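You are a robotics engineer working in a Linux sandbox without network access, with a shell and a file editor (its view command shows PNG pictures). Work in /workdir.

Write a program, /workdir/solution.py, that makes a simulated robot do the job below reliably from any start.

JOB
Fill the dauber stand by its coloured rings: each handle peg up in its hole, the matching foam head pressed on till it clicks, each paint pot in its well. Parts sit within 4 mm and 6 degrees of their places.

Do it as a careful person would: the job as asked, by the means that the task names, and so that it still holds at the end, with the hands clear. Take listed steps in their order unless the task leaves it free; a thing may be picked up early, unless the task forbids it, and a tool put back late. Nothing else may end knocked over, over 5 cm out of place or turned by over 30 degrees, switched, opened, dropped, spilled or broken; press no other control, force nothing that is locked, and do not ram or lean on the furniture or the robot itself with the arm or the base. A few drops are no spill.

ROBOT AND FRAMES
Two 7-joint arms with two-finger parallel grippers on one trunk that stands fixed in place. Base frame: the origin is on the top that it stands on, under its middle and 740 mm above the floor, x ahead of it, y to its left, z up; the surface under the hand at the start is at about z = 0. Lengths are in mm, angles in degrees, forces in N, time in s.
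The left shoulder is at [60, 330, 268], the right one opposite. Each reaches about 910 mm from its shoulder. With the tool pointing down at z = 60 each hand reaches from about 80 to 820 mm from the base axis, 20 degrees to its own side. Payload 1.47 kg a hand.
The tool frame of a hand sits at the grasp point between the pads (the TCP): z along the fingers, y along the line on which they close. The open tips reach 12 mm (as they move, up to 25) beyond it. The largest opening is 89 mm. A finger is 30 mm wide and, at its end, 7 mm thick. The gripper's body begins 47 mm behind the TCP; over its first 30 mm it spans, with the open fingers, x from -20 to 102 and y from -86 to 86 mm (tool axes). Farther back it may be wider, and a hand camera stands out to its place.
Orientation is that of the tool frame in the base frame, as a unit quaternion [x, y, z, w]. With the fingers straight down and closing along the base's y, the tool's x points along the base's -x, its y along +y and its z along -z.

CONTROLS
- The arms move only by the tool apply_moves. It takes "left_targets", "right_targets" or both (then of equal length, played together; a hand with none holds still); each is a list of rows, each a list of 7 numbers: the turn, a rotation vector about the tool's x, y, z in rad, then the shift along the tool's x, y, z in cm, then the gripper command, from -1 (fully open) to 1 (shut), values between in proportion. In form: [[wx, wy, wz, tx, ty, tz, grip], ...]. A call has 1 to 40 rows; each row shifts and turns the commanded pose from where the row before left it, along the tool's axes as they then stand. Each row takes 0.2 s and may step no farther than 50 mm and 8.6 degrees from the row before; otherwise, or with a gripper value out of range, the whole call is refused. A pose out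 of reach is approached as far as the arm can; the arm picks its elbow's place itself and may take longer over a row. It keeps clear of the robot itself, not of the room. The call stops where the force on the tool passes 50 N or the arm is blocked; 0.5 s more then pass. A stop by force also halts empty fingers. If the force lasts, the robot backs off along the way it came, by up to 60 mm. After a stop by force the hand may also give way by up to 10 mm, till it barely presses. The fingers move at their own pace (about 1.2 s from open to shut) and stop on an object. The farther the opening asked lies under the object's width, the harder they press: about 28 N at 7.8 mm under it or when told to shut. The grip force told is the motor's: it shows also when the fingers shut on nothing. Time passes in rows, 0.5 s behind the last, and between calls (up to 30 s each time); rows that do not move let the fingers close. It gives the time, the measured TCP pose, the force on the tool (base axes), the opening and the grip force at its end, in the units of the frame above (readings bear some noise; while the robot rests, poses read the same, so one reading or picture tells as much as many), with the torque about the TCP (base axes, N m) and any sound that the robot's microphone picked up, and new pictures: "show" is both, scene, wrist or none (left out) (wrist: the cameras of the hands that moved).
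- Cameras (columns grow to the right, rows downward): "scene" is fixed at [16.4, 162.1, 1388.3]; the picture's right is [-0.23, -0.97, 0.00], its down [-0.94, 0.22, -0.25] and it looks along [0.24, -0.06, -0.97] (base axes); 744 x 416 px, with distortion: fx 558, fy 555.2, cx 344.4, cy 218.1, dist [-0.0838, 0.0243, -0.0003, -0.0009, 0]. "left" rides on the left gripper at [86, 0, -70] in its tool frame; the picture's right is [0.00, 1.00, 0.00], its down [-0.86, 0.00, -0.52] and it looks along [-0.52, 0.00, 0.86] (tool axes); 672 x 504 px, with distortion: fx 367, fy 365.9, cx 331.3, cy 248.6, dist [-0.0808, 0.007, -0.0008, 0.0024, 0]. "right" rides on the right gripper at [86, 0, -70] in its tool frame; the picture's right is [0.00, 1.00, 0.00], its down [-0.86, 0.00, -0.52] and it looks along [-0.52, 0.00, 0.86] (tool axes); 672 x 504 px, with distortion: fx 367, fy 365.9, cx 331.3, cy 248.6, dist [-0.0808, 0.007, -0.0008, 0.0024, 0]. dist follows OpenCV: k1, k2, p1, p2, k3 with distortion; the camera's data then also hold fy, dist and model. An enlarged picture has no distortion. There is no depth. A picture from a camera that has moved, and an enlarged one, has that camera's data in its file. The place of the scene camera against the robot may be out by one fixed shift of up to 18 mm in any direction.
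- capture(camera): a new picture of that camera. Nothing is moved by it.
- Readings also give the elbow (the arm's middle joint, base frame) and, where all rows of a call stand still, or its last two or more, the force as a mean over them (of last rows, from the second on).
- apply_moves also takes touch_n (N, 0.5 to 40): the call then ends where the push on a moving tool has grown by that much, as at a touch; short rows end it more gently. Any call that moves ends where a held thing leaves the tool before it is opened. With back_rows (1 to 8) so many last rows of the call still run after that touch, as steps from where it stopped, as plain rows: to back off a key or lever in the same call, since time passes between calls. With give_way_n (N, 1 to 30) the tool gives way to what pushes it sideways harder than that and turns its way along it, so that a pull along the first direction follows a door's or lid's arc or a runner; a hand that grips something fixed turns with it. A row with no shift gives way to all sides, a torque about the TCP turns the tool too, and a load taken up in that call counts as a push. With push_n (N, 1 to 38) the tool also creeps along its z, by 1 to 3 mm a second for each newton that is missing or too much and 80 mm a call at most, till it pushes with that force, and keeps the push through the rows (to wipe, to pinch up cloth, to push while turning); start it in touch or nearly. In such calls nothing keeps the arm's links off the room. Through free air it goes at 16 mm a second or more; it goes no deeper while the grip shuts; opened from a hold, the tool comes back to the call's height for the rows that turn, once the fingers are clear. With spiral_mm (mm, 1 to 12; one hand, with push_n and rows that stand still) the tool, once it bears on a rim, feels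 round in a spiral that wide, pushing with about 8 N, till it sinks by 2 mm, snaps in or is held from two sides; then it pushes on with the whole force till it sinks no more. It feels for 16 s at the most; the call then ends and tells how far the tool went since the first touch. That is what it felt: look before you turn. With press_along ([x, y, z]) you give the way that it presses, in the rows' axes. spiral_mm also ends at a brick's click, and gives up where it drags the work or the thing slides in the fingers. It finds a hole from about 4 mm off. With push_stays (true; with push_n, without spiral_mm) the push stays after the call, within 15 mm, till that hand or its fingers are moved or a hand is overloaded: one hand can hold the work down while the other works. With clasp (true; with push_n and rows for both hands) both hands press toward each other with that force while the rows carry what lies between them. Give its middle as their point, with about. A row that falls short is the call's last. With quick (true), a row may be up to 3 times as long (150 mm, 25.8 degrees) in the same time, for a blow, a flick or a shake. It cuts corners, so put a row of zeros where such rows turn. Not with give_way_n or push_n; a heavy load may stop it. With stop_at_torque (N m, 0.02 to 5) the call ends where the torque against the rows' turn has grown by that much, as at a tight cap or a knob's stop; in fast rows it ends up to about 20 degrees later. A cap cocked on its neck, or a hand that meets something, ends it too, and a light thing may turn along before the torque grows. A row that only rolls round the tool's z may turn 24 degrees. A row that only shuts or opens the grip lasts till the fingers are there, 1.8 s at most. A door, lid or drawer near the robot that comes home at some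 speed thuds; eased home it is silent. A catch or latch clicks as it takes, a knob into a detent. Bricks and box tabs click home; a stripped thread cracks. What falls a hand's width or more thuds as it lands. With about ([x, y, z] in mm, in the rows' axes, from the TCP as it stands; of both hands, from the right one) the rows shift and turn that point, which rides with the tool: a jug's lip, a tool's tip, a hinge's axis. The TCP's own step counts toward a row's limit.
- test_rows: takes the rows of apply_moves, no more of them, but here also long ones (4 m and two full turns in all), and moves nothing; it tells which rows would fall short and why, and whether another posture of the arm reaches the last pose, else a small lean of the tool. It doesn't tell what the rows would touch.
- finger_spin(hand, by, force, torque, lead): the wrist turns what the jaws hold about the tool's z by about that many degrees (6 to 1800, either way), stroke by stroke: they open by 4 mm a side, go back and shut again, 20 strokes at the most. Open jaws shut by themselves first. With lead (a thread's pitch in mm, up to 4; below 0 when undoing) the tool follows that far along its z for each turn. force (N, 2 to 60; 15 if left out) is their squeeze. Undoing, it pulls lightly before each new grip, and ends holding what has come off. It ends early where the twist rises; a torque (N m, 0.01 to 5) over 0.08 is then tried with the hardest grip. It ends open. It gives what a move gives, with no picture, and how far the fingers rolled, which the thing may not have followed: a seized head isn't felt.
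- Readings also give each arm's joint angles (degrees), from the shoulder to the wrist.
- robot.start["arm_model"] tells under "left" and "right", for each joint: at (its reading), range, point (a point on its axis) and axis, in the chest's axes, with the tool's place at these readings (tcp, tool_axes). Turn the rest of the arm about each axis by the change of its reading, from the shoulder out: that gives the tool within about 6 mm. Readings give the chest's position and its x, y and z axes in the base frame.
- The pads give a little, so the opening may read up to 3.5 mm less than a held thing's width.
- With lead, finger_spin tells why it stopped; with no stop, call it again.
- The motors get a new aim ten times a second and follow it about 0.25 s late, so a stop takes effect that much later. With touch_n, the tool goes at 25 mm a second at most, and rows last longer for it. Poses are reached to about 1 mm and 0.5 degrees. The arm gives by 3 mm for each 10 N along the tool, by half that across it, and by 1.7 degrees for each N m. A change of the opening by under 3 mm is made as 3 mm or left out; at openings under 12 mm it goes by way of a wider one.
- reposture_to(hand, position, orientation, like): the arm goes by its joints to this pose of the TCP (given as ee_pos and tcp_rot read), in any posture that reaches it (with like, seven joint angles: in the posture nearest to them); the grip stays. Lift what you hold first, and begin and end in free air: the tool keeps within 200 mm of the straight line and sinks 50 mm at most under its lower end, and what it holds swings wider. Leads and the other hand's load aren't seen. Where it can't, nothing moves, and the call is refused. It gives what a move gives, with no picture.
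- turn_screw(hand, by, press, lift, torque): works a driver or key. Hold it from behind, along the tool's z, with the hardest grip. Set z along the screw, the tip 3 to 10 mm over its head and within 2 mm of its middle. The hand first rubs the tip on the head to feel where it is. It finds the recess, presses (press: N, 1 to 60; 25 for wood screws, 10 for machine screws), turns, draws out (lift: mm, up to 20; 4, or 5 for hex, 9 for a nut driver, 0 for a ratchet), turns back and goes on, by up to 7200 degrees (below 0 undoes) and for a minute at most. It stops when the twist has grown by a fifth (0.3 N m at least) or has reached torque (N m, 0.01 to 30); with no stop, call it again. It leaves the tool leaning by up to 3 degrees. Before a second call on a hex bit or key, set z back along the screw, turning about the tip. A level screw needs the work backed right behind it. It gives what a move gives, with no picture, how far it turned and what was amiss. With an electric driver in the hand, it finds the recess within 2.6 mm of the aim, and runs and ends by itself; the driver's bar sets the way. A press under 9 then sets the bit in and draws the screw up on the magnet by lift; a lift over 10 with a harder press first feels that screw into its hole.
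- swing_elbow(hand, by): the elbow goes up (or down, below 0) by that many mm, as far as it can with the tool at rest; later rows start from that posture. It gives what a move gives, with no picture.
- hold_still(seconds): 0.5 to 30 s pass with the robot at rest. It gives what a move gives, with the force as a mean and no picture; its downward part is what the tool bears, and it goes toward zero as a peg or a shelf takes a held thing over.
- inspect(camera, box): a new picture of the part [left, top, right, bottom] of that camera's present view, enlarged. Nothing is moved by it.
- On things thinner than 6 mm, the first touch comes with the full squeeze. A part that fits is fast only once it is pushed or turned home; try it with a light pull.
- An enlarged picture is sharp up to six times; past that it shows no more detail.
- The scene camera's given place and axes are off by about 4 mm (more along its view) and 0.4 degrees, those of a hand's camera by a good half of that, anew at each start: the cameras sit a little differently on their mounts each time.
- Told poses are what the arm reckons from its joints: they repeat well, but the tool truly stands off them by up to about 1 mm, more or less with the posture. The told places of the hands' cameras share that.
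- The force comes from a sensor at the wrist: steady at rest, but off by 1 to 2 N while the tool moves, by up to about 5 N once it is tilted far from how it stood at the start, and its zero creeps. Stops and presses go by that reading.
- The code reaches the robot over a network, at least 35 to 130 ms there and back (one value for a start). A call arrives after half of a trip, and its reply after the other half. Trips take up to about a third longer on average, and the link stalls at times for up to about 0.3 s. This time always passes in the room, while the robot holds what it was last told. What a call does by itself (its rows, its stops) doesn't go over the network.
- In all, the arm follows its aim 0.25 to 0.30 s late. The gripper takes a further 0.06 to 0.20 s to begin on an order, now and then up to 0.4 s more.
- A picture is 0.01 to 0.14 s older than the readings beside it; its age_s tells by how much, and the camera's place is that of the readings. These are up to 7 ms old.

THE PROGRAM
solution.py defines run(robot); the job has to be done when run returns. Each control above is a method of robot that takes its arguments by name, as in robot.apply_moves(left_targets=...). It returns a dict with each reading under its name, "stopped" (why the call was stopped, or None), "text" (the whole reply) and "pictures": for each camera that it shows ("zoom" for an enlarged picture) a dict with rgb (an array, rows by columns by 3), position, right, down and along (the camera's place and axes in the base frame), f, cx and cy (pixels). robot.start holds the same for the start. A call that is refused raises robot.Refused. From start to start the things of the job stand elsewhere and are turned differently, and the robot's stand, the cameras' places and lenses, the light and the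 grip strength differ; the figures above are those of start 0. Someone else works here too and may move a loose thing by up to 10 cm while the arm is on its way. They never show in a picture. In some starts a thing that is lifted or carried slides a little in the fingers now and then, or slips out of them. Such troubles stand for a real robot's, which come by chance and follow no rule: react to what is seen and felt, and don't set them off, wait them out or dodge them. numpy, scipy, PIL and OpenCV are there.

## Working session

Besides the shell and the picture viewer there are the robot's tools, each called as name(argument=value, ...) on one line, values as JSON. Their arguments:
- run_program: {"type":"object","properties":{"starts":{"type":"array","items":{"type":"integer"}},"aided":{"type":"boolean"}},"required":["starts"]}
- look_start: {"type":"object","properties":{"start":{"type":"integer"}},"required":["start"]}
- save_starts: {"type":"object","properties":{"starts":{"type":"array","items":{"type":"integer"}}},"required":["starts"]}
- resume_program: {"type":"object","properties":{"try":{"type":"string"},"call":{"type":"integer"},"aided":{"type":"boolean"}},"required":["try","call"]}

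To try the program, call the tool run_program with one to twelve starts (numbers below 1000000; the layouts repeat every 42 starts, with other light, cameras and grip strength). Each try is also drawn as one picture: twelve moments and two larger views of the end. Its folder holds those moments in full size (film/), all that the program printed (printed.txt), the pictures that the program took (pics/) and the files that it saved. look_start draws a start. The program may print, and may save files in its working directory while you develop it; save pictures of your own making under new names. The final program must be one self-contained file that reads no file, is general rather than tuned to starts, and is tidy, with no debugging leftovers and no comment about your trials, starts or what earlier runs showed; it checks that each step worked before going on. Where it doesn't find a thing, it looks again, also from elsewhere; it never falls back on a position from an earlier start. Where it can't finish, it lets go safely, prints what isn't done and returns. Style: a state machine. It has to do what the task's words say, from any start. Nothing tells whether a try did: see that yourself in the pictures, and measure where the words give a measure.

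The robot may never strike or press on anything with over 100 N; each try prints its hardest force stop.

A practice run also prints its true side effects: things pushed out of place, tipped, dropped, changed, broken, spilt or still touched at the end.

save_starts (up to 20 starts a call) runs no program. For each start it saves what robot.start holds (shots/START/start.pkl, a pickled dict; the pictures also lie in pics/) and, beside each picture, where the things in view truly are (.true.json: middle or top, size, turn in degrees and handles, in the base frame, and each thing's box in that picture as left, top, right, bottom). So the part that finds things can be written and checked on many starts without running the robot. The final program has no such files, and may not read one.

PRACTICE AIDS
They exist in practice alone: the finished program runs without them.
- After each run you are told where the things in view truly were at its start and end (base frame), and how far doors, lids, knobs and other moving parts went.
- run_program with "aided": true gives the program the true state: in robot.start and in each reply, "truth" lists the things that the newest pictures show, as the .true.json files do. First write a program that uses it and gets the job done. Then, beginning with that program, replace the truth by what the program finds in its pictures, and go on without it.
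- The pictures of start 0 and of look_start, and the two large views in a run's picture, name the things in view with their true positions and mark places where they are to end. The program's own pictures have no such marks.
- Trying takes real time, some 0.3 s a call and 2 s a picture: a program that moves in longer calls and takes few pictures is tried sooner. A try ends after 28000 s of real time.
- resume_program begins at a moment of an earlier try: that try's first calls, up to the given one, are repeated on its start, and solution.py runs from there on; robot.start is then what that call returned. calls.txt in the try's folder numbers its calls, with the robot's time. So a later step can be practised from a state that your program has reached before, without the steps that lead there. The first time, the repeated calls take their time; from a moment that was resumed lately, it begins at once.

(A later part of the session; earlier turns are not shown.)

```bash
cd /workdir; cat src/p2_room.py
```

```text
# ---------------------------------------------------------------------------------------- arms and room

class Arm:
    """Kinematics of one arm.  Joint vectors come in batches, (n, 7), in radians."""

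    def __init__(self, model, chest):
        self.at = np.radians(model["at"])
        self.limits = np.radians(model["range"])
        self.points = np.array(model["point"]) + chest
        self.axes = unit(model["axis"])
        self.tcp = np.array(model["tcp"]) + chest
        self.tool = Rotation.from_matrix(np.transpose(model["tool_axes"])).as_matrix()
        self.skews = np.cross(np.eye(3), self.axes[:, None, :])
        self.shoulder = self.points[0]
        self.sense = np.sign(self.axes[0, 2])

    def forward(self, q):
        """Points on the joints' axes, the axes, and the tool's pose."""
        angles = (q - self.at)[:, :, None, None]
        turns = np.eye(3) + np.sin(angles) * self.skews + (1 - np.cos(angles)) * (self.skews @ self.skews)
        R, t = np.broadcast_to(np.eye(3), (len(q), 3, 3)), np.zeros((len(q), 3))
        points, axes = np.empty((len(q), 7, 3)), np.empty((len(q), 7, 3))
        for i in range(7):
            points[:, i], axes[:, i] = R @ self.points[i] + t, R @ self.axes[i]
            R = R @ turns[:, i]
            t = points[:, i] - R @ self.points[i]
        return points, axes, Pose(R @ self.tcp + t, R @ self.tool)

    def linearise(self, q, goal):
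        points, axes, tool = self.forward(q)
        jacobian = np.concatenate([np.cross(axes, tool.p[:, None] - points) / 300.0, axes], axis=2)
        error = np.concatenate([(goal.p - tool.p) / 300.0, rotvec_of(goal.R @ tool.R.transpose(0, 2, 1))], axis=1)
        return jacobian.transpose(0, 2, 1), error

    def approach(self, q, goal, rounds):
        """Least joint motion toward the goal, as the arm itself does it; also the error left."""
        for _ in range(rounds):
            jacobian, error = self.linearise(q, goal)
            back = jacobian.transpose(0, 2, 1)
            step = (back @ np.linalg.solve(jacobian @ back + 1e-5 * np.eye(6), error[:, :, None]))[:, :, 0]
            q = q + step / np.maximum(1.0, np.abs(step).max(axis=1, keepdims=True) / 0.5)
        return q, np.linalg.norm(error, axis=1)

    def slide(self, q, starts, ends):
        """The postures after a straight shift of the tool."""
        for share in (0.5, 1.0, 1.0):
            q, _ = self.approach(q, Pose(starts.p + share * (ends.p - starts.p), ends.R), 2)
        return q

    def follow(self, q, path):
        """The postures along a path of poses, or None where the arm could not follow it smoothly."""
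        postures = [q]
        for p, R in zip(*path):
            q, error = self.approach(q[None], Pose(p, R), 3)
            q = q[0]
            if error[0] > 0.03 or self.slack(q) < 2.0 or np.abs(q - postures[-1]).max() > 0.6:
                return None
            postures.append(q)
        return np.array(postures[1:])

    def postures_for(self, goals):
        """Postures with the elbow in different places for each goal: (index of the goal, posture)."""
        swivels = np.radians([-80, -55, -30, 0, 30, 55, 80])
        index = np.repeat(np.arange(len(goals.p)), len(swivels))
        goal = select(goals, index)
        swivel = np.tile(swivels, len(goals.p))
        wrist = goal.p - 247.0 * goal.R[:, :, 2] - self.shoulder
        reach = np.hypot(wrist[:, 0], wrist[:, 1])
        q = np.tile(np.radians([0.0, 0.0, 0.0, 0.0, 0.0, 60.0, 0.0]), (len(index), 1))
        q[:, 0], q[:, 2] = self.sense * np.arctan2(wrist[:, 1], wrist[:, 0]) + swivel, -swivel
        q[:, 1] = np.radians(np.interp(reach, [150, 400, 700], [-55, -10, 50]))
        q[:, 3] = np.radians(np.interp(reach, [150, 400, 700], [165, 135, 50]))
        _, axes, tool = self.forward(q)
        side, wanted = tool.R[:, :, 1], goal.R[:, :, 1]
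        q[:, 6] = np.arctan2((np.cross(side, wanted) * axes[:, 6]).sum(axis=1), (side * wanted).sum(axis=1))
        q, error = self.approach(q, goal, 10)
        q[:, ::2] = np.radians(wrapped(np.degrees(q[:, ::2])))
        good = (error < 1e-3) & (self.slack(q) > 4.0)
        return index[good], q[good]

    def slack(self, q):
        """Degrees to the nearest joint limit."""
        return np.degrees(np.minimum(q - self.limits[:, 0], self.limits[:, 1] - q).min(axis=-1))

    def awkwardness(self, q):
        """Grows near joint limits and singular postures, and as the elbow drops to a side."""
        points, _, tool = self.forward(q)
        ease = np.linalg.svd(self.linearise(q, tool)[0], compute_uv=False)[:, -1]
        return (np.maximum(0.0, 14.0 - self.slack(q)) + 150.0 * np.maximum(0.0, 0.2 - ease)
                + 0.05 * np.maximum(0.0, 520.0 - points[:, 3, 2]))

    def balls(self, q):
        """Balls that wrap the links from the upper arm to the wrist: centres (n, k, 3), radii (k,)."""
        points, axes, tool = self.forward(q)
        shoulder, upper, elbow, wrist, flange = (points[:, i] for i in (0, 2, 3, 4, 6))
        crook = wrist + axes[:, 4] * ((elbow - wrist) * axes[:, 4]).sum(axis=1, keepdims=True)
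        knuckle = flange - 97.0 * tool.R[:, :, 2]
        centres = [shoulder + share * (upper - shoulder) for share in (0.35, 0.7)] + [elbow]
        centres += [crook + share * (wrist - crook) for share in (0.1, 0.35, 0.6, 0.8, 1.0)]
        centres += [knuckle, (knuckle + flange) / 2]
        return np.stack(centres, axis=1), np.array([70.0, 70, 85, 65, 60, 62, 70, 68, 55, 50]), tool


def fingertip(opening):
    """How far the fingertips reach beyond the TCP; they swing on 55 mm links."""
    return math.sqrt(55.0 ** 2 - (opening / 2 - 9.0) ** 2) - 30.0


def hand_balls(opening):
    """The hand as balls (x, y, z, radius) in the tool frame; the thin fingers are a cloud of points."""
    tip, half = fingertip(opening), opening / 2
    balls = [(92, 0, -80, 22), (60, 0, -103, 13), (-47, 0, -89, 19), (-47, 0, -108, 19),
             (0, 0, -130, 42), (0, 0, -165, 45)]
    for side in (-1, 1):
        for back, thickness in ((0, 7), (12, 11), (25, 14), (38, 20)):
            balls += [(x, side * (half + y), tip - back, 0) for x in (-15, 0, 15) for y in (0, thickness)]
        balls += [(0, side * (half + 21), tip - 60, 15), (0, side * max(half + 28, 45), tip - 82, 15),
                  (0, side * 22, -72, 26), (0, side * 25, -100, 32)]
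    return np.array(balls, float)


def gap_to_box(points, low, high):
    outside = np.maximum(np.asarray(low) - points, points - np.asarray(high))
    return np.linalg.norm(np.maximum(outside, 0.0), axis=-1) + np.minimum(outside.max(axis=-1), 0.0)


def gap_to_pillars(points, pillars):
    """Distance to the nearest of some upright cylinders (x, y, radius, bottom, top)."""
    x, y, radius, bottom, top = np.transpose(pillars)
    out = np.hypot(points[..., 0, None] - x, points[..., 1, None] - y) - radius
    over = np.maximum(points[..., 2, None] - top, bottom - points[..., 2, None])
    gaps = np.hypot(np.maximum(out, 0.0), np.maximum(over, 0.0)) + np.minimum(np.maximum(out, over), 0.0)
    return gaps.min(axis=-1)


def gap_to_rod(points, a, b):
    a, b = np.asarray(a, float), np.asarray(b, float)
    share = np.clip((points - a) @ (b - a) / ((b - a) @ (b - a)), 0.0, 1.0)
    return np.linalg.norm(points - a - share[..., None] * (b - a), axis=-1)


class Room:
    """Everything that the hands and arms have to keep clear of."""
    WALL_BEYOND_BOARD = 150.0       # the room's walls run this close past the board's left and far edges
    SILL_DEPTH, SILL_Z, SILL_END = 50.0, (240.0, 295.0), 130.0
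    GUARD = 98.0                    # the robot itself keeps a hand's flanks this far from a pedestal's axis

    def __init__(self, shoulders, leftmost):
        self.shoulders = shoulders
        self.leftmost = leftmost        # how far left the robot reached at the start
        self.stand = self.board = None
        self.parts = {}
        self.sockets = []

    def move_stand(self, place):
        """Note the stand's place; what has been put into it goes along."""
        for part in self.parts.values():
            if part.placed:
                part.put(joined(place.pose, relative(self.stand.pose, part.pose)))
        self.stand = place

    def floor_at(self, point):
        on_stand = self.stand.to_local(point)
        if np.all(np.abs(on_stand[:2]) < STAND_HALF):
            return HOLE_TOP if on_stand[0] > STAND_STEP else WELL_TOP
        return BOARD_TOP if self.on_board_by(point) > 0 else 0.0

    def on_board_by(self, point):
        """How far inside the board's outline a point lies; below 0 outside."""
        return float((BOARD_HALF - np.abs(self.board.to_local(point)[:2])).min())

    def wall_limits(self):
        if self.board is None:
            return 720.0, self.leftmost + 5.0
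        return self.board.xy + BOARD_HALF + self.WALL_BEYOND_BOARD

    def work_area(self):
        """The ranges of x and y in which a part may lie."""
        x, y = self.board.xy
        return (0.0, x + BOARD_HALF[0] + 110.0), (y - BOARD_HALF[1] - 190.0, y + BOARD_HALF[1] + 135.0)

    def pillars(self, skip):
        """The upright cylinders that the parts and the empty sockets take up."""
        pillars = [(*xy, SOCKET_RADIUS, -50.0, SOCKET_TOP) for xy in self.sockets]
        pillars += [pillar for part in self.parts.values() if part not in skip for pillar in part.pillars]
        return np.reshape(pillars, (-1, 5))

    def free_spots(self, skip):
        """Spots on the board, and the level distance from each to the nearest thing."""
        xs, ys = (np.arange(35.0 - half, half - 34.0, 35.0) for half in BOARD_HALF)
        spots = self.board.to_base(level_grid(xs, ys, BOARD_TOP).reshape(-1, 3))
        gaps = gap_to_box(self.stand.to_local(spots)[:, :2], -STAND_HALF, STAND_HALF)
        for x, y, radius, _, _ in self.pillars(skip):
            gaps = np.minimum(gaps, np.hypot(spots[:, 0] - x, spots[:, 1] - y) - radius)
        return spots, gaps

    def gap_to_things(self, points, skip=()):
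        """Distance to the table and what is on it.  Before the survey, all below 160 mm counts as taken."""
        if self.board is None:
            return points[..., 2] - 160.0
        low = points[..., 2] < 260.0
        gaps = np.where(low, points[..., 2], points[..., 2] - 150.0)
        near = points[low]
        if len(near):
            on_stand = self.stand.to_local(near)
            found = [gaps[low], gap_to_box(self.board.to_local(near), [*-BOARD_HALF, -50.0], [*BOARD_HALF, BOARD_TOP]),
                     gap_to_box(on_stand, [*-STAND_HALF, -50.0], [*STAND_HALF, WELL_TOP]),
                     gap_to_box(on_stand, [STAND_STEP, -STAND_HALF[1], -50.0], [*STAND_HALF, HOLE_TOP])]
            pillars = self.pillars(skip)
            close = gap_to_box(pillars[:, :2], near[:, :2].min(axis=0), near[:, :2].max(axis=0)) < 130.0
            if close.any():
                found.append(gap_to_pillars(near, pillars[close]))
            gaps[low] = np.min(found, axis=0)
        return gaps

    def hides(self, points, eye, skip=()):
        """Which points the eye cannot see for the things in front of them."""
        steps = np.concatenate([np.arange(2.0, 20.0, 3.0), np.arange(20.0, 170.0, 8.0)])
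        rays = points[:, None] + steps[:, None] * unit(eye - points)[:, None]
        return (self.gap_to_things(rays, skip).min(axis=1) < -0.5) | (self.gap_to_robot(rays[:, 7::3]).min(axis=1) < 0.0)

    def gap_to_walls(self, points):
        far, left = self.wall_limits()
        sill = gap_to_box(points, [-900.0, left - self.SILL_DEPTH, self.SILL_Z[0]],
                          [self.SILL_END, left + 100.0, self.SILL_Z[1]])
        return np.minimum(np.minimum(far - points[..., 0], left - points[..., 1]), sill)

    def gap_to_trunk(self, points):
        """Distance to the mast between the arms."""
        return np.min([gap_to_pillars(points, [(0.0, 0.0, 50.0, -50.0, 60.0)]),
                       gap_to_box(points, [-100.0, -28.0, 50.0], [70.0, 28.0, 125.0]),
                       gap_to_rod(points, [-7.0, 0.0, 135.0], [-165.0, 0.0, 740.0]) - 20.0], axis=0)

    def gap_to_pedestal(self, points, hand):
        x, y = self.shoulders[hand][:2]
        return gap_to_pillars(points, [(x, y, 64.0, -50.0, 15.0), (x, y, 48.0, -50.0, 170.0),
                                       (x, y, 85.0, 170.0, 320.0)])

    def gap_to_robot(self, points):
        return np.min([self.gap_to_trunk(points), *(self.gap_to_pedestal(points, hand) for hand in HANDS)], axis=0)

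    def hand_clearance(self, poses, balls, skip=()):
        """For each tool pose, the least room around the hand."""
        points = poses.p[:, None] + balls[:, :3] @ poses.R.transpose(0, 2, 1)
        gaps = self.gap_to_things(points, skip) - balls[:, 3]
        stout = balls[:, 3] > 0
        gaps[:, stout] -= 3.0
        fixed = np.minimum(self.gap_to_robot(points) - 4.0, self.gap_to_walls(points))
        flanks = poses.p[:, None, :2] + np.array([[-55.0], [55.0]]) * poses.R[:, None, :2, 1]
        guarded = [np.linalg.norm(flanks - shoulder[:2], axis=2) - self.GUARD for shoulder in self.shoulders.values()]
        return np.hstack([gaps, fixed - balls[:, 3], *guarded]).min(axis=1)
```

```bash
cd /workdir; cat src/p3_eyes.py
```

```text
# ---------------------------------------------------------------------------------------- finding things

# How each kind can come to rest: (profile, tilt of its axis, directions of the tilt to try).  The usual way is first.
RESTS = {"pot": [("pot", 0, 1), ("pot", 90, 16), ("pot", 180, 1)],
         "head": [("head", 0, 1), ("head", 88, 16), ("head", 167, 6), ("head", 180, 1)],
         "handle": [("handle in socket", 0, 1), ("handle", 87, 40)]}
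EDGE_TILT = 18.0                    # of a part that stands half on the board

Find = namedtuple("Find", "score pose profile")
NOTHING = Find(0.0, None, None)
Seed = namedtuple("Seed", "pixel height rests")     # a pixel that may show the point at this height on a part's axis


class Part:
    def __init__(self, kind, colour):
        self.kind, self.colour, self.name = kind, colour, f"{MATERIALS[colour]} {kind}"
        self.shapes = {profile: Solid(PROFILES[profile], colour) for profile, _, _ in RESTS[kind]}
        self.solid = self.shapes[kind]
        self.pose, self.profile, self.pillars = None, kind, []
        self.score = 0.0            # of the sighting that gave the pose; 0 while the pose is only a guess
        self.views = []             # pictures that showed it at this pose
        self.placed = False
        self.clicked = False        # of a head: it was heard to snap onto its peg

    @property
    def middle(self):
        return placed(self.pose, self.solid.middle)

    @property
    def axis(self):
        return self.pose.R[:, 2]

    @property
    def tilt(self):
        return angle_between(self.axis, UP)

    @property
    def find(self):
        return Find(self.score, self.pose, self.profile)

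    @property
    def credit(self):
        return self.score + Eyes.SECOND_VIEW * (len(self.views) > 1)

    @property
    def sure(self):
        """Whether one picture showed it plainly, or several agree."""
        return self.credit >= Eyes.SURE

    def balls(self):
        """Balls along the axis that wrap the part: (height, radius)."""
        if self.kind == "handle":
            return np.array([(h, 7.0) for h in range(5, 80, 10)] + [(82.0, 11.0), (92.0, 6.0)])
        return np.array([(14.0, 21.5), (self.solid.length - 15.0, 22.0)])

    def put(self, pose):
        """Note where the part is, and the upright cylinders that it takes up."""
        self.pose = pose
        if self.tilt > 8.0:
            spots = ((placed(pose, h * UP), r) for h, r in self.balls())
            self.pillars = [(x, y, r, z - r, z + r) for (x, y, z), r in spots]
            return
        bands = [(0, self.solid.length, self.solid.radius)]
        if self.kind == "handle":
            bands = [(0, 79, 6.5), (79, COLLAR_TOP, 10.5), (COLLAR_TOP, self.solid.length, 4.5)]
        if self.profile == "handle in socket":
            bands.append((0, SOCKET_TOP - BOARD_TOP, SOCKET_RADIUS))
        self.pillars = [(*placed(pose, (low + high) / 2 * UP)[:2], r, pose.p[2] + low, pose.p[2] + high)
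                        for low, high, r in bands]

    def adopt(self, find, views):
        self.score, self.profile, self.views = find.score, find.profile, views
        self.put(find.pose)

    def lose(self):
        self.score, self.views, self.placed = 0.0, [], False


def moved(pose, pivot, x):
    """A pose shifted by x[:3] and tipped by x[3:5] degrees about a point of its own."""
    R = pose.R @ turn(np.radians([x[3], x[4], 0.0]))
    return Pose(placed(pose, pivot) + x[:3] - R @ pivot, R)


def blobs(picture, material, areas):
    """The middle pixels of those patches of a material whose area in mm2 lies in a range."""
    mask = ((picture.likeness[..., material] > 0.5) & picture.free).astype(np.uint8)
    _, _, stats, centres = cv2.connectedComponentsWithStats(cv2.morphologyEx(mask, cv2.MORPH_OPEN, np.ones((2, 2))))
    sight = picture.at_height(np.nan_to_num(centres), 30.0) - picture.pose.p
    sizes = stats[:, cv2.CC_STAT_AREA] * ((sight @ picture.pose.R[:, 2]) / picture.focal[0]) ** 2
    return centres[1:][(sizes[1:] > areas[0]) & (sizes[1:] < areas[1])]


def pale_balls(picture, points, radius):
    """The pixels of those points around which the picture best shows the outline of a pale ball."""
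    pixels = picture.project(points)
    points = points[picture.lookup(picture.free, pixels) & (picture.looks_like(WHITE, pixels) > 0.3)]
    if not len(points):
        return []
    sight = unit(points - picture.pose.p)
    one = unit(np.cross(sight, picture.pose.R[:, 0]))
    rim = np.einsum("kj,jnc->nkc", circle(16)[:, :2], np.stack([one, np.cross(sight, one)]))
    width = max(2.5, 1.5 * picture.mm_per_pixel(points.mean(axis=0)))
    inside, outside = (picture.project(points[:, None] + (radius + side) * rim) for side in (-width, width))
    fitting = contrast(picture.lookup(picture.rgb, inside), picture.lookup(picture.rgb, outside))
    scores = (fitting * picture.looks_like(WHITE, inside) * picture.lookup(picture.free, outside)).mean(axis=1)
    spots = []
    while len(spots) < 8 and scores.max() > 0.3:
        spots.append(points[scores.argmax()])
        scores[np.linalg.norm(points - spots[-1], axis=1) < 1.5 * radius] = 0.0
    return picture.project(np.reshape(spots, (-1, 3)))


def ring_evidence(picture, xs, ys, z, rim):
    """For each point of a grid and each colour, how well the picture shows a ring around it."""
    pixels, step = picture.project(level_grid(xs, ys, z)), xs[1] - xs[0]
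    plan = picture.lookup(picture.likeness, pixels).astype(np.float32)
    distance = step * np.hypot(*np.mgrid[-12:13, -12:13])
    on, off = (np.maximum(0.0, 1.0 - np.abs(distance - radius) / step) for radius in (rim - 3.0, rim + 3.5))
    wood = cv2.filter2D(plan[..., WOOD], -1, off / off.sum())
    rings = np.stack([cv2.filter2D(plan[..., colour], -1, on / on.sum()) for colour in range(len(COLOURS))])
    return (wood * rings - 0.25) * picture.lookup(picture.free, pixels)


class Eyes:
    # Scores: taken as it is; worth a closer look; enough where it is expected; not there.
    SURE, LIKELY, POSSIBLE, GONE = 0.62, 0.45, 0.35, 0.25
    SECOND_VIEW = 0.09              # what it adds to a score that views from two sides agree

    def __init__(self, room):
        self.room = room
        self.cameras = {hand: Camera() for hand in HANDS}
        self.blanks = {kind: Part(kind, PAINTED) for kind in KINDS}
        self.ring_colours = [ANY] * len(SLOT_Y)
        self.phantoms = []          # where a part was thought to be, and wasn't

    def hidden(self, *skip):
        """Tells which points are covered by other things, of those that are surely there."""
        skip += tuple(part for part in self.room.parts.values() if not (part.sure or part.placed))
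        return lambda points, eye: self.room.hides(points, eye, skip)

    # -- the stand and the board

    @staticmethod
    def fit_place(shape, pictures, place, reaches, hidden=None, spread=(30.0, 30.0, 10.0)):
        def place_of(x):
            return Place(place.xy + x[:2], place.yaw + x[2])

        x = fit(shape, pictures, lambda x: place_of(x).pose, np.zeros(3), lambda x: x / spread, reaches, hidden)
        return place_of(x)

    def find_stand(self, pictures):
        """Look for the two rows of rings anywhere in some pictures; True if they are there."""
        step, best, place = 3.0, 0.0, None
        xs, ys = np.arange(-50.0, 750.0, step), np.arange(-650.0, 650.0, step)
        maps = [sum(ring_evidence(picture, xs, ys, z, rim) for picture in pictures) for _, z, rim in RINGS]
        rings = [([x, y, 0.0], evidence.max(axis=0) if colour == ANY else evidence[colour])
                 for y, colour in zip(SLOT_Y, self.ring_colours) for (x, _, _), evidence in zip(RINGS, maps)]
        for yaw in np.arange(-180.0, 180.0, 2.0):
            total = sum(np.roll(evidence, -np.rint(about_z(yaw) @ centre / step).astype(int)[:2], (0, 1))
                        for centre, evidence in rings)
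            if total.max() > best:
                i, j = np.unravel_index(total.argmax(), total.shape)
                best, place = total.max(), Place(np.array([xs[i], ys[j]]), yaw)
        if best < 1.5:
            return False
        self.room.move_stand(self.fit_place(ring_shape(self.ring_colours), pictures, place, (5, 2.5)))
        return True

    def track_stand(self, picture):
        """Follow a small move of the stand; False if the picture doesn't show it about where it was."""
        shape, hidden = ring_shape(self.ring_colours), self.hidden()
        place = self.fit_place(shape, [picture], self.room.stand, (8, 4, 2), hidden, (5.0, 5.0, 0.3))
        if Sighting(picture, shape, place.pose, hidden).score() < self.LIKELY:
            return False
        self.room.move_stand(place)
        return True

    def read_rings(self, pictures):
        """Tell each slot's colour; True if every ring was seen plainly."""
        votes = np.zeros((len(SLOT_Y), len(COLOURS)))
        for picture in pictures:
            for x, z, rim in RINGS:
                centres = level_grid([x], SLOT_Y, z).reshape(-1, 1, 3)
                on, off = (picture.project(self.room.stand.to_base(centres + (rim + side) * circle(12)))
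                           for side in (-3.0, 3.0))
                fitting = picture.lookup(picture.likeness, on)[..., :BLACK] * picture.looks_like(WOOD, off)[..., None]
                votes += ((fitting - 0.25) * picture.lookup(picture.free, on)[..., None]).mean(axis=1)
        slots, colours = linear_sum_assignment(-votes)
        if votes[slots, colours].min() > 0.5:
            self.ring_colours = list(colours)
        return ANY not in self.ring_colours

    def find_board(self, pictures):
        shape, stand = board_shape(), self.room.stand
        line = np.arange(-200.0, 201.0, 8.0)
        middles = stand.to_base(level_grid(line, line, 0.0).reshape(-1, 3))
        edges, R = select(shape.whole.edges, slice(None, None, 2)), about_z(stand.yaw)
        votes = np.zeros(len(middles))
        for picture in pictures:
            inside, outside = (picture.project(middles[:, None] + (edges.points + side * edges.across) @ R.T)
                               for side in (-7.0, 7.0))
            fitting = picture.looks_like(WOOD, inside) * (1.0 - picture.looks_like(WOOD, outside))
            seen = picture.lookup(picture.free, inside) & picture.lookup(picture.free, outside)
            votes += ((fitting - 0.2) * seen).sum(axis=1)
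        self.room.board = self.fit_place(shape, pictures, Place(middles[votes.argmax(), :2], stand.yaw), (8, 4))

    def calibrate(self, camera, pictures):
        """Find how a camera sits on its hand, from views of the rings; True if they agree."""
        stand, told, shape = self.room.stand, camera.told_mount, ring_shape([ANY] * len(SLOT_Y))

        def place_of(x):
            camera.mount = Pose(told.p + x[3:6], told.R @ turn(np.radians(x[6:9])))
            return Place(stand.xy + x[:2], stand.yaw + x[2])

        place = place_of(fit(shape, pictures, lambda x: place_of(x).pose, np.zeros(9),
                             lambda x: np.append(x[3:6] / 2.0, x[6:] / 0.2), (7, 4, 2, 2), self.hidden()))
        self.room.move_stand(place)
        if not self.read_rings(pictures):
            return False
        shape = ring_shape(self.ring_colours)
        return all(Sighting(picture, shape, place.pose, self.hidden()).score() > self.SURE for picture in pictures)

    # -- loose parts

    def guesses(self, part, spot, rests):
        """The ways in which a part might rest near a spot: (profile, floor, axes)."""
        room = self.room
        for floor in {room.floor_at(near) for near in np.vstack([spot, spot + 14.0 * circle(6)])}:
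            for profile, tilt, count in rests:
                yield profile, floor, math.sin(math.radians(tilt)) * circle(count) + math.cos(math.radians(tilt)) * UP
        if len(rests) > 1 and part.kind != "handle" and -28.0 < room.on_board_by(spot) < 8.0:
            outward = min(about_z(room.board.yaw + 90.0 * np.arange(4))[:, :, 0],
                          key=lambda way: room.on_board_by(spot + 10.0 * way))
            yield part.kind, 0.0, [unit(UP + math.tan(math.radians(EDGE_TILT)) * outward)]

    def search(self, part, pictures, seed, reach=10.0):
        """The resting pose that fits best, within some mm of a seed in the first picture."""
        picture, finds = pictures[0], []
        spot = picture.at_height(seed.pixel, 30.0)[0]
        reach /= picture.mm_per_pixel(spot)

        def resting(shape, floor, axis, pixel):
            z = floor + shape.rest_height(axis) + (seed.height - shape.middle[2]) * axis[2]
            return Pose(picture.at_height(pixel, z)[0] - seed.height * axis, frame_around(axis))

        for profile, floor, axes in self.guesses(part, spot, seed.rests):
            shape, best = part.shapes[profile], NOTHING
            for axis in axes:
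                sighting = Sighting(picture, shape, resting(shape, floor, axis, seed.pixel))
                shift, score = sighting.slide(reach, max(2.0, reach / 8)) if sighting.is_usable() else (None, 0.0)
                if score > best.score:
                    best = Find(score, resting(shape, floor, axis, seed.pixel + shift), profile)
            finds.append(best)
        least = max(0.22, 0.6 * max(find.score for find in finds))
        finds = [self.settle(part, pictures, find) for find in finds if find.score > least]
        return max(finds, key=self.merit, default=NOTHING)

    def merit(self, find):
        """A find's score, weighed by whether the board's edge allows it to stand so."""
        foot, tilt = find.pose.p, angle_between(find.pose.R[:, 2], UP)
        inside = self.room.on_board_by(foot)
        if tilt < 5.0:
            return find.score + (0.03 if (inside > -3.0 if foot[2] > BOARD_TOP / 2 else inside < -13.0) else -0.15)
        return find.score - (0.15 if tilt < 45.0 and not -18.0 < inside < 6.0 else 0.0)

    def settle(self, part, pictures, find):
        """Refine a resting pose; the height and the tilt give only a little."""
        shape, tilt = part.shapes[find.profile], angle_between(find.pose.R[:, 2], UP)
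        hidden = self.hidden(part)
        give = 0.3 if tilt < 5.0 else 2.0

        def pose_of(x):
            return moved(find.pose, shape.middle, x)

        def prior(x):
            tipped = x[3:] if tilt < 5.0 or tilt > 175.0 else [angle_between(pose_of(x).R[:, 2], UP) - tilt]
            return np.concatenate([x[:2] / 20.0, [x[2] / (0.5 * give)], np.divide(tipped, give), x[3:] / 30.0])

        pose = pose_of(fit(shape, pictures, pose_of, np.zeros(5), prior, (5, 3, 2), hidden))
        sightings = [Sighting(picture, shape, pose, hidden) for picture in pictures]
        shares = np.array([sighting.share for sighting in sightings])
        score = np.dot([sighting.score() for sighting in sightings], shares) / max(shares.sum(), 1e-6)
        return Find(float(score * ramp(shares.max(), 0.25, 0.65)), pose, find.profile)

    def colour_of(self, kind, picture, find):
        """The colour that a picture shows on a find's painted faces, or None if it shows too little of them."""
        sighting = Sighting(picture, self.blanks[kind].shapes[find.profile], find.pose)
        pixels = sighting.patches[sighting.materials == PAINTED]
        if len(pixels) < 3:
            return None
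        paint, woodiness = paint_and_wood(*np.median(picture.lookup(picture.chroma, pixels), axis=0))
        if kind == "handle":        # an upright shaft is lit by the board
            woodiness -= 0.16 * abs(find.pose.R[2, 2])
        if paint < 0.22:
            return GREEN if paint < -0.2 else WHITE
        limit = min(0.18, 0.22 * paint) if kind == "pot" else 0.18      # glare makes a lid pale
        return PURPLE if woodiness < -limit else PINK if woodiness < limit else RED

    def seeds(self, part, picture):
        """Where a picture might show a part, by its lid, its socket, its collar or its own colour."""
        rests = RESTS[part.kind]
        if part.kind == "pot":
            seeds = [Seed(pixel, 39.0, rests) for pixel in blobs(picture, BLACK, (120, 1800))]
        elif part.colour == PAINTED:
            seeds = [Seed(pixel, 14.0, rests[:1]) for pixel in blobs(picture, BROWN, (300, 1800))]
        elif part.kind == "handle":
            seeds = [Seed(pixel, 40.0, rests[1:]) for pixel in blobs(picture, part.colour, (300, 1400))]
            seeds += [Seed(pixel, 85.0, rests[1:]) for pixel in blobs(picture, WOOD, (80, 450))]
        elif part.colour == WHITE:
            grid = level_grid(*(np.arange(low, high, 3.0) for low, high in self.room.work_area()), 30.0)
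            seeds = [Seed(pixel, 26.0, rests) for pixel in pale_balls(picture, grid.reshape(-1, 3), part.solid.radius)]
        else:
            seeds = [Seed(pixel, 26.0, rests) for pixel in blobs(picture, part.colour, (250, 2200))]
        return (seed for seed in seeds if self.is_vacant(picture, seed.pixel))

    def is_vacant(self, picture, pixel):
        """Whether a pixel looks, not too flatly, into the work area, and at nothing that is known to be there."""
        room, spot = self.room, picture.at_height(pixel, 25.0)[0]
        low, high = np.transpose(room.work_area())
        if np.any(spot[:2] < low) or np.any(spot[:2] > high) or angle_between(picture.pose.p - spot, UP) > 62.0:
            return False
        if room.gap_to_robot(picture.at_height(pixel, 12.0)[0]) < 3.0:
            return False
        floor = room.floor_at(picture.at_height(pixel, WELL_TOP)[0])
        return not self.hidden()(picture.at_height(pixel, floor + 4.0), picture.pose.p)[0]

    def is_apart(self, part, find):
        """Whether a find is no piece of the robot, of the stand or of another part that has been seen."""
        room, middle = self.room, placed(find.pose, part.solid.middle)
        weaker = [other for other in room.parts.values() if other is part or other.score < 0.8 * find.score]
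        if room.gap_to_robot(middle * [1.0, 1.0, 0.0]) < 10.0 or room.gap_to_things(middle[None], weaker)[0] < 3.0:
            return False
        doubtful = room.floor_at(middle) > BOARD_TOP or any(math.dist(middle, spot) < 20.0 for spot in self.phantoms)
        return find.score >= self.SURE or not doubtful

    def scan(self, pictures):
        """Look in some pictures, taken one after the other, for the parts that have not been seen for sure."""
        parts = self.room.parts
        strays = [part for part in parts.values() if part.kind == "handle" and part.pose is not None]
        heads = [parts["head", colour] for colour in (GREEN, RED, PURPLE, PINK, WHITE)]
        for sought in (self.blanks["pot"], self.blanks["handle"], *strays, *heads):
            wanted = [part for part in parts.values() if part.kind == sought.kind and not (part.sure or part.placed)
                      and sought.colour in (PAINTED, part.colour)]
            for picture in pictures:
                for seed in self.seeds(sought, picture) if wanted else ():
                    find = self.search(sought, [picture], seed)
                    if find.score < self.LIKELY:
                        continue
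                    colour = self.colour_of(sought.kind, picture, find)
                    part = parts.get((sought.kind, sought.colour if colour is None else colour))
                    if part in wanted:
                        views = self.views_of(part, find, picture, pictures)
                        self.consider(part, self.search(part, views, seed), views)
                        if part.sure and len(part.views) > 1:
                            wanted.remove(part)
                    if not wanted:
                        break

    def consider(self, part, find, views):
        """Take a find for the part if it is the most credible so far."""
        credit = find.score + self.SECOND_VIEW * (len(views) > 1)
        if find.score > self.LIKELY and credit > part.credit and self.is_apart(part, find):
            part.adopt(find, views)

    def shows(self, picture, part, find):
        """Whether a picture has a free and near enough view of a find."""
        sighting = Sighting(picture, part.shapes[find.profile], find.pose, self.hidden(part))
        return sighting.share > 0.8 and picture.mm_per_pixel(find.pose.p) < 1.4

    def views_of(self, part, find, first, pictures):
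        """The first picture and up to two more that show a find from other sides."""
        views = [first]
        for picture in sorted(pictures, key=lambda picture: picture.mm_per_pixel(find.pose.p)):
            apart = min(angle_between(view.pose.p - find.pose.p, picture.pose.p - find.pose.p) for view in views)
            if len(views) < 3 and apart > 12.0 and self.shows(picture, part, find):
                views.append(picture)
        return views

    def review(self, picture):
        """Give up the loose parts that a new picture plainly doesn't show where they were, and look for them."""
        for part in self.room.parts.values():
            if part.score and not part.placed and self.shows(picture, part, part.find):
                if Sighting(picture, part.shapes[part.profile], part.pose, self.hidden(part)).score() < self.LIKELY:
                    if self.settle(part, [picture], part.find).score < self.GONE:
                        part.lose()
        self.scan([picture])

    def examine(self, part, picture):
        """Measure a part closely, with the earlier views to tell how it rests; True if it is there."""
        seed = Seed(picture.project(part.middle), part.solid.middle[2], RESTS[part.kind])
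        find, views = self.search(part, [picture], seed, 14.0), []
        if part.views:
            unmoved = self.settle(part, [picture, *part.views], part.find)
            agreed = max(self.search(part, [picture, *part.views], seed, 14.0), unmoved, key=lambda find: find.score)
            if agreed.score > max(self.LIKELY, find.score - 0.2):
                find, views = self.settle(part, [picture], agreed), part.views
        expected = find.score and part.sure and math.dist(find.pose.p, part.pose.p) < 4.0
        if (find.score < (self.POSSIBLE if expected else self.LIKELY)
                or self.colour_of(part.kind, picture, find) not in (part.colour, None)):
            self.phantoms.append(part.middle)
            part.lose()
            return False
        part.adopt(find, views or [picture])
        return True

    # -- parts in the hand and in the stand

    def home_of(self, part):
        """The pose in which a part belongs."""
        if part.kind == "head":
            handle = self.room.parts["handle", part.colour]
            if handle.placed:
                return Pose(placed(handle.pose, COLLAR_TOP * UP), np.eye(3))
        x, z = {"handle": (HOLE_X, HOLE_FLOOR), "head": (HOLE_X, HOLE_FLOOR + COLLAR_TOP),
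                "pot": (WELL_X, WELL_FLOOR)}[part.kind]
        return Pose(self.room.stand.to_base([x, SLOT_Y[self.ring_colours.index(part.colour)], z]), np.eye(3))

    def at_home(self, part, picture):
        """Fit a part where it belongs; a handle has some play in its hole."""
        home, hidden = self.home_of(part), self.hidden(part)
        spread = (0.4, 0.4, 0.1, 3.0, 3.0) if part.kind == "handle" else (2.0, 2.0, 0.3, 0.5, 0.5)
        pivot = (HOLE_TOP - HOLE_FLOOR) / 2 * UP
        x = fit(part.solid, [picture], lambda x: moved(home, pivot, x), np.zeros(5), lambda x: x / spread,
                (10, 5, 2), hidden)
        sighting = Sighting(picture, part.solid, moved(home, pivot, x), hidden)
        return Find(sighting.score(), sighting.pose, part.kind), sighting.share * sighting.is_usable()

    @staticmethod
    def in_hand(part, picture, held, width):
        """Measure a held part in the tool's frame, starting from where it was gripped; foam is squashed to the width."""
        tool, pivot = picture.tool, part.solid.middle
        squash = np.diag([1.0, min(1.0, width / (2 * part.solid.radius)) if part.kind == "head" else 1.0, 1.0])

        def pose_of(x):
            pose = moved(held, pivot, x)
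            return joined(tool, Pose(squash @ pose.p, squash @ pose.R))

        finds = []
        for slid in (0.0, 4.0, 9.0, 14.0, 19.0, -5.0, -10.0):
            start = np.append(-slid * held.R[:, 2], [0.0, 0.0])
            x = fit(part.solid, [picture], pose_of, start,
                    lambda x: np.append((x - start)[:3] @ held.R / (0.35, 0.5, 3.0), x[3:]), (9, 4, 2))
            score = Sighting(picture, part.solid, pose_of(x)).score() - 0.003 * abs(slid)
            finds.append(Find(score, moved(held, pivot, x), part.kind))
        return max(finds, key=lambda find: find.score)
```

```bash
cd /workdir; cat dev/trace.py; cat dev/tr.sh; cat dev/ed.py; ls dev; cat dev/sim.py; ls runs/029_start2025; grep -n "meet the other" -r runs/*/trace.txt | awk -F: '{print $1}' | sort | uniq -c
```

```text
# ---- development trace (not part of the final program)
import time as _time, traceback as _tb
def run(robot):
    np.set_printoptions(precision=1,suppress=True,linewidth=200)
    F=open('trace.txt','w'); truth={}; n=[0]
    def log(*a): F.write(' '.join(map(str,a))+'\n'); F.flush()
    job=Job(robot); rig,eyes,room=job.rig,job.eyes,job.room
    def err(part,pose=None):
        name=f"{COLOURS[part.colour]} "+{'handle':'dauber handle','head':'foam head','pot':'paint pot'}[part.kind] if part.colour<5 else ''
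        t=truth.get(name); pose=pose or part.pose
        if pose is None: return 'nopose'
        m=placed(pose,part.solid.middle); s=f"{m} tilt {angle_between(pose.R[:,2],UP):.1f}"
        return s+(f" ERR {m-t['centre']} /{t['tilt']}" if t else '')
    call0=rig.call
    def call(control,**k):
        r=call0(control,**k)
        for t in r.get('truth',[]) or []: truth[t['name']]=t
        h=job.hand; notes=[l for l in r['text'].splitlines() if l.startswith(('heard','note','spiral')) or 'out of reach' in l]
        if r['stopped'] or notes or control!='apply_moves' or 'push_n' in k:
            log('    call',control,{a:b for a,b in k.items() if 'targets' not in a and a not in('position','orientation','like')},'t',r['time'],'stopped:',r['stopped'],notes,'z',rig.measured(h).p,'w',rig.width(h),'F',r[h+'_ft_force'])
            if 'push_n' in k: log('      ',r['text'][:300].replace('\n',' | '))
        return r
    rig.call=call
    tr0=robot.test_rows
    def in_reach(hand,path):
        t=tr0(**{hand+'_targets':rig.rows(hand,path)[:40]})['text']
        if 'every row' not in t: log('    test_rows',path.p[-1],t[:400])
        return 'every row is in reach' in t
    rig.in_reach=in_reach
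    ph0=rig.photograph
    def ph(h):
        a=rig.aim[h]; d=ph0(h); n[0]+=1; m=rig.measured(h)
        log(f"    pic {n[0]} {h} tcp {m.p.tolist()} w {rig.width(h)} yaw {yaw_of(m.R):.0f} lean {math.degrees(math.asin(-m.R[2,0])):.0f} track {np.linalg.norm(a.p-m.p):.1f} {np.degrees(np.linalg.norm(rotvec_of(a.R.T@m.R))):.2f}"); return d
    rig.photograph=ph
    def wrap(o,name,f):
        g=getattr(o,name)
        def w(*a,**k):
            r=g(*a,**k); log('   ',name,f(r,*a)); return r
        setattr(o,name,w)
    wrap(eyes,'examine',lambda r,p,pic:f"{r} {p.score:.2f} {p.profile} v{len(p.views)} {err(p)}")
    wrap(eyes,'in_hand',lambda r,p,pic,held,w:f"{r.score:.2f} foot {r.pose.p} was {held.p} axis {np.degrees(r.pose.R[:2,2])} was {np.degrees(held.R[:2,2])} {err(p,joined(pic.tool,r.pose))}")
    wrap(eyes,'at_home',lambda r,p,pic:f"{p.name} {r[0].score:.2f} share {r[1]:.2f} {err(p,r[0].pose)}")
    wrap(eyes,'track_stand',lambda r,pic:f"{r} {room.stand.xy.round(2).tolist()} {room.stand.yaw:.2f}")
    wrap(eyes,'calibrate',lambda r,c,pics:f"{r} {room.stand.xy.round(2).tolist()} {room.stand.yaw:.2f} mount {c.mount.p.round(3).tolist()} {np.degrees(rotvec_of(c.told_mount.R.T@c.mount.R)).round(4).tolist()} cast {c.cast.round(4).tolist()} board {room.board.xy.round(1).tolist()}")
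    wrap(job.planner,'plan',lambda r,p,h,fl:f"{r.hand} pitch {r.pitch} {r.errand.name} at {r.grip.height}")
    wrap(rig,'sink_to',lambda r,h,g:f"{rig.measured(h).p-g.p} t {rig.reading['time']}")
    sc0=eyes.scan; known={}
    def scan(pics):
        sc0(pics)
        for p in room.parts.values():
            k=(round(p.score,2),None if p.pose is None else tuple(p.middle.round()))
            if known.get(p)!=k and not p.placed and (p is not job.part or len(pics)>1 or not known.get(p,(0,))[0]): log('      seen',p.name,f"{p.score:.2f} v{len(p.views)}",err(p))
            known[p]=k
    eyes.scan=scan
    st0=job.step
    def step(s):
        t=_time.process_time(); log(s.name,job.part.name if job.part else '',f"t {rig.reading['time']}")
        try: r=st0(s)
        except Exception: log(_tb.format_exc()); raise
        if r is State.RECOVER: log('  !! SETBACK')
        if _time.process_time()-t>6: log(f'    cpu {_time.process_time()-t:.0f}')
        return r
    job.step=step
    import builtins
    def pr(*a): log('  >>',*a); builtins.print(*a)
    globals()['print']=pr
    job.run(); log('END',rig.reading['time'],'cpu',_time.process_time())
#!/bin/sh
sed -e 's/stopped in row \([0-9]*\) ([a-z]* hand): the force on the tool changed by as much as was asked; the commanded pose now lies on the row.s line, as far along as the tool got/TOUCH\1/' -e 's/call apply_moves//' -e 's/ \+/ /g' -e 's/tcp \[/[/' "$@" | grep -v -e '^CHOOSE' -e '^CARRY' -e '^GRASP' -e '^ALIGN' -e '^INSERT' -e '^RELEASE' -e '^ cpu'
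def sub(f,a,b):
    f=f if '/' in f else __import__('glob').glob(f'/workdir/src/{f}*.py')[0]
    s=open(f).read(); assert s.count(a)==1,(f,a,s.count(a)); open(f,'w').write(s.replace(a,b))
def cut(f,a,b,new):
    f=f if '/' in f else __import__('glob').glob(f'/workdir/src/{f}*.py')[0]
    s=open(f).read(); i=s.index(a); j=s.index(b,i) if b else len(s); open(f,'w').write(s[:i]+new+s[j:])
c1.py
c2.py
c3.py
collect.py
d1.py
d2.py
d3.py
d4.py
d5.py
d6.py
d7.py
d8.py
data.py
dbg1.py
e1.py
e2.py
e3.py
e4.py
ed.py
fake.py
fake2.py
inh.py
kin.py
mont.py
ortho.py
pm.py
pots.py
rp.py
runpics.py
sim.py
sm.py
stress.py
t1.py
t1b.py
t2.py
t3.py
t4.py
t5.py
t6.py
tr.sh
trace.py
v1.py
v10.py
v11.py
v12.py
v13.py
v2.py
v3.py
v4.py
v5.py
v6.py
v7.py
v8.py
v9.py
vis.py
w1.py
w2.py
w3.py
xlib.py
"""Offline check of the planning: kinematic stand-in + eyes that know the truth."""
import numpy as np,pickle,json,sys,os,time,math
sys.path.insert(0,'/workdir/dev')
def load():
    import glob
    S={'__name__':'sol'}; import types
    m=types.ModuleType('sol'); sys.modules['sol']=m
    src=''.join(open(f).read() for f in sorted(glob.glob('/workdir/src/p*.py'))); open('/tmp/sol_%d.py'%os.getpid(),'w').write(src)
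    exec(compile(src,'/tmp/sol_%d.py'%os.getpid(),'exec'),m.__dict__); return m
M=load(); globals().update({k:v for k,v in M.__dict__.items() if not k.startswith('__')})
NAME={'handle':'dauber handle','head':'foam head','pot':'paint pot'}
class Fake:
    class Refused(Exception): pass
    def __init__(s,n):
        s.start=pickle.load(open(f'/workdir/shots/{n}/start.pkl','rb')); s.th={}
        for c in ['scene','left','right']:
            for t in json.load(open(f'/workdir/shots/{n}/pics/000_{c}.true.json'))['things']: s.th[t['name']]=t
        s.r=dict(s.start); s.t=0; s.job=None
        s.arm={h:Arm(s.start['arm_model'][h],np.array(s.start['chest position'])) for h in HANDS}
        s.q={h:np.radians(s.start[h+'_joint angles']) for h in s.arm}; s.nrep=0; s.log=[]
        s.cmd={h:Pose(np.array(s.start[h+'_ee_pos']),Rotation.from_quat(s.start[h+'_tcp_rot']).as_matrix()) for h in s.arm}
    def rep(s,h,text=''):
        s.r=dict(s.r); s.r[h+'_ee_pos']=s.cmd[h].p.tolist(); s.r[h+'_tcp_rot']=Rotation.from_matrix(s.cmd[h].R).as_quat().tolist()
        s.r[h+'_joint angles']=np.degrees(s.q[h]).tolist(); s.r['time']=round(s.t,1); s.r['stopped']=None; s.r['text']=text; s.r[h+'_ft_force']=[0,0,0]; return s.r
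    def apply_moves(s,**k):
        h='left' if 'left_targets' in k else 'right'; j=s.job; stop=None; text=''
        for r in k[h+'_targets']:
            assert np.linalg.norm(r[:3])<.1501 and np.linalg.norm(r[3:6])<5,r
            p,R=s.cmd[h]; s.cmd[h]=Pose(p+R@np.array(r[3:6])*10,R@turn(r[:3])); s.t+=.2
            if 'touch_n' in k and j.held is not None and s.cmd[h].p[2]<j.way.goal.p[2]:
                s.cmd[h].p[2]=j.way.goal.p[2]; stop='the force on the tool changed by as much as was asked'; text='heard: snap' if j.part.kind=='head' else ''
            s.q[h]=s.arm[h].approach(s.q[h][None],s.cmd[h],3)[0][0]; w=(1-r[6])*44.5
            s.r[h+'_width']=max(w,{'handle':19.7 if not j.plan or j.plan.grip.height>80 else 11.6,'head':28.4,'pot':34.1}[j.part.kind]) if j.part and w<GRIPS[j.part.kind][0].wide-1 and (j.held is not None or w<13 or j.part.kind!='handle') else w
            s.log.append((h,s.q[h].copy()))
            if stop: break
        s.t+=.6; r=s.rep(h,text); r['stopped']=stop; r['pictures']={h:None}; return r
    def hold_still(s,seconds): s.t+=seconds; return s.rep('left')
    def test_rows(s,**k): return {'text':'every row is in reach'}
    def reposture_to(s,hand,position,orientation,like):
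        s.cmd[hand]=Pose(np.array(position),Rotation.from_quat(orientation).as_matrix()); q=np.radians(like)
        s.t+=.7+np.degrees(abs(q-s.q[hand]).max())/50; s.q[hand]=q; s.nrep+=1; return s.rep(hand)
class Pic:
    def __init__(s,tool): s.tool=tool
    def cover(s,*a): pass
    def balance_on_wood(s): pass
def make(n,seed=0,tweak=None):
    f=Fake(n); job=Job(f); f.job=job; rig,room,eyes=job.rig,job.room,job.eyes; th=f.th; rng=np.random.default_rng(seed+n)
    if tweak: tweak(th,rng)
    def look():
        rig.photograph(job.hand); return Pic(rig.measured(job.hand))
    job.look=look
    st=th.get('dauber stand') or {'centre':np.array(th['white dauber handle']['centre'])-[19,218,0],'yaw':-90}
    def find_stand(p): room.move_stand(Place(np.array(st['centre'][:2],float),st['yaw']+90.0)); return True
    def find_board(p): room.board=Place(room.stand.xy+[62.0,0],0.0)
    def calibrate(c,p): eyes.ring_colours=list(np.random.default_rng(n+seed).permutation(5)); return True
    def scan(p):
        for (kind,c),part in room.parts.items():
            t=th.get(f'{COLOURS[c]} {NAME[kind]}')
            if part.pose is not None: continue
            if t is None: t={'centre':[150,-130,21],'tilt':0}
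            a=rng.uniform(0,2*np.pi)
            if 5<t['tilt']<135 and seed<10: a=min(np.radians(t['yaw']+np.array([90,-90])),key=lambda a:room.on_board_by(np.array(t['centre'])+20*np.array([np.cos(a),np.sin(a),0])))
            tl=np.radians(t['tilt']); ax=np.array([np.cos(a)*np.sin(tl),np.sin(a)*np.sin(tl),np.cos(tl)]); R=frame_around(ax)
            part.adopt(Find(.9,Pose(np.array(t['centre'])-R@part.solid.middle,R),'handle in socket' if kind=='handle' and t['tilt']<5 else kind),[])
    def examine(part,p):
        ax=part.axis
        if part.tilt<5: ax=UP
        R=frame_around(ax); part.adopt(Find(.9,Pose(part.middle-R@part.solid.middle,R),'handle in socket' if part.kind=='handle' and part.tilt<5 else part.kind),[]); return True
    eyes.find_stand,eyes.find_board,eyes.calibrate,eyes.scan,eyes.examine=find_stand,find_board,calibrate,scan,examine
    eyes.review=lambda *a:None; eyes.track_stand=lambda p:True
    eyes.at_home=lambda part,p:(Find(.9,eyes.home_of(part),part.kind),1.0)
    eyes.in_hand=lambda part,p,held,w:Find(.9,held,part.kind)
    return f,job
def one(n,seed=0,verbose=False,tweak=None):
    f,job=make(n,seed,tweak); out=[]; M.print=lambda *a:(out.append(f'[{job.part.name if job.part else ""}] '+' '.join(a)),verbose and print('  >>',*a))
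    plans=[]; p0=job.planner.plan
    def plan(*a):
        r=p0(*a); plans.append(f"{a[0].name.split()[1][:2]}:{r.hand[0]}{r.pitch:.0f}{'' if r.errand is Errand.HOME else r.errand.name[0]}"); return r
    job.planner.plan=plan
    t=time.process_time(); job.run()
    from collections import Counter
    return f"{n} t {f.t:.0f} rep {f.nrep} cpu {time.process_time()-t:.0f} "+' '.join(plans)+''.join(f'\n      {c}x {m}' for m,c in Counter(out).items() if m!='[] The stand is filled.')
if __name__=='__main__':
    np.set_printoptions(precision=1,suppress=True,linewidth=200)
    from multiprocessing import Pool
    a=sys.argv[1:]; seed=int(os.environ.get('SEED',0))
    ns=range(42) if a==['all'] else list(map(int,a))
    def safe(n):
        try: return one(n,seed)
        except Exception:
            import traceback; return f'{n} '+traceback.format_exc()
    with Pool(2) as P:
        for r in P.imap(safe,ns): print(r.replace('ha:','').replace('he:','').replace('po:',''),flush=True)
calls.txt
film
film.png
pics
printed.txt
solution.py
trace.txt
      1 runs/016_start57/trace.txt
    168 runs/016_start76/trace.txt
     19 runs/016_start81/trace.txt
     30 runs/021_start43/trace.txt
      4 runs/024_start165/trace.txt
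   2545 runs/029_start2025/trace.txt
      6 runs/029_start2030/trace.txt
      2 runs/029_start2031/trace.txt
```

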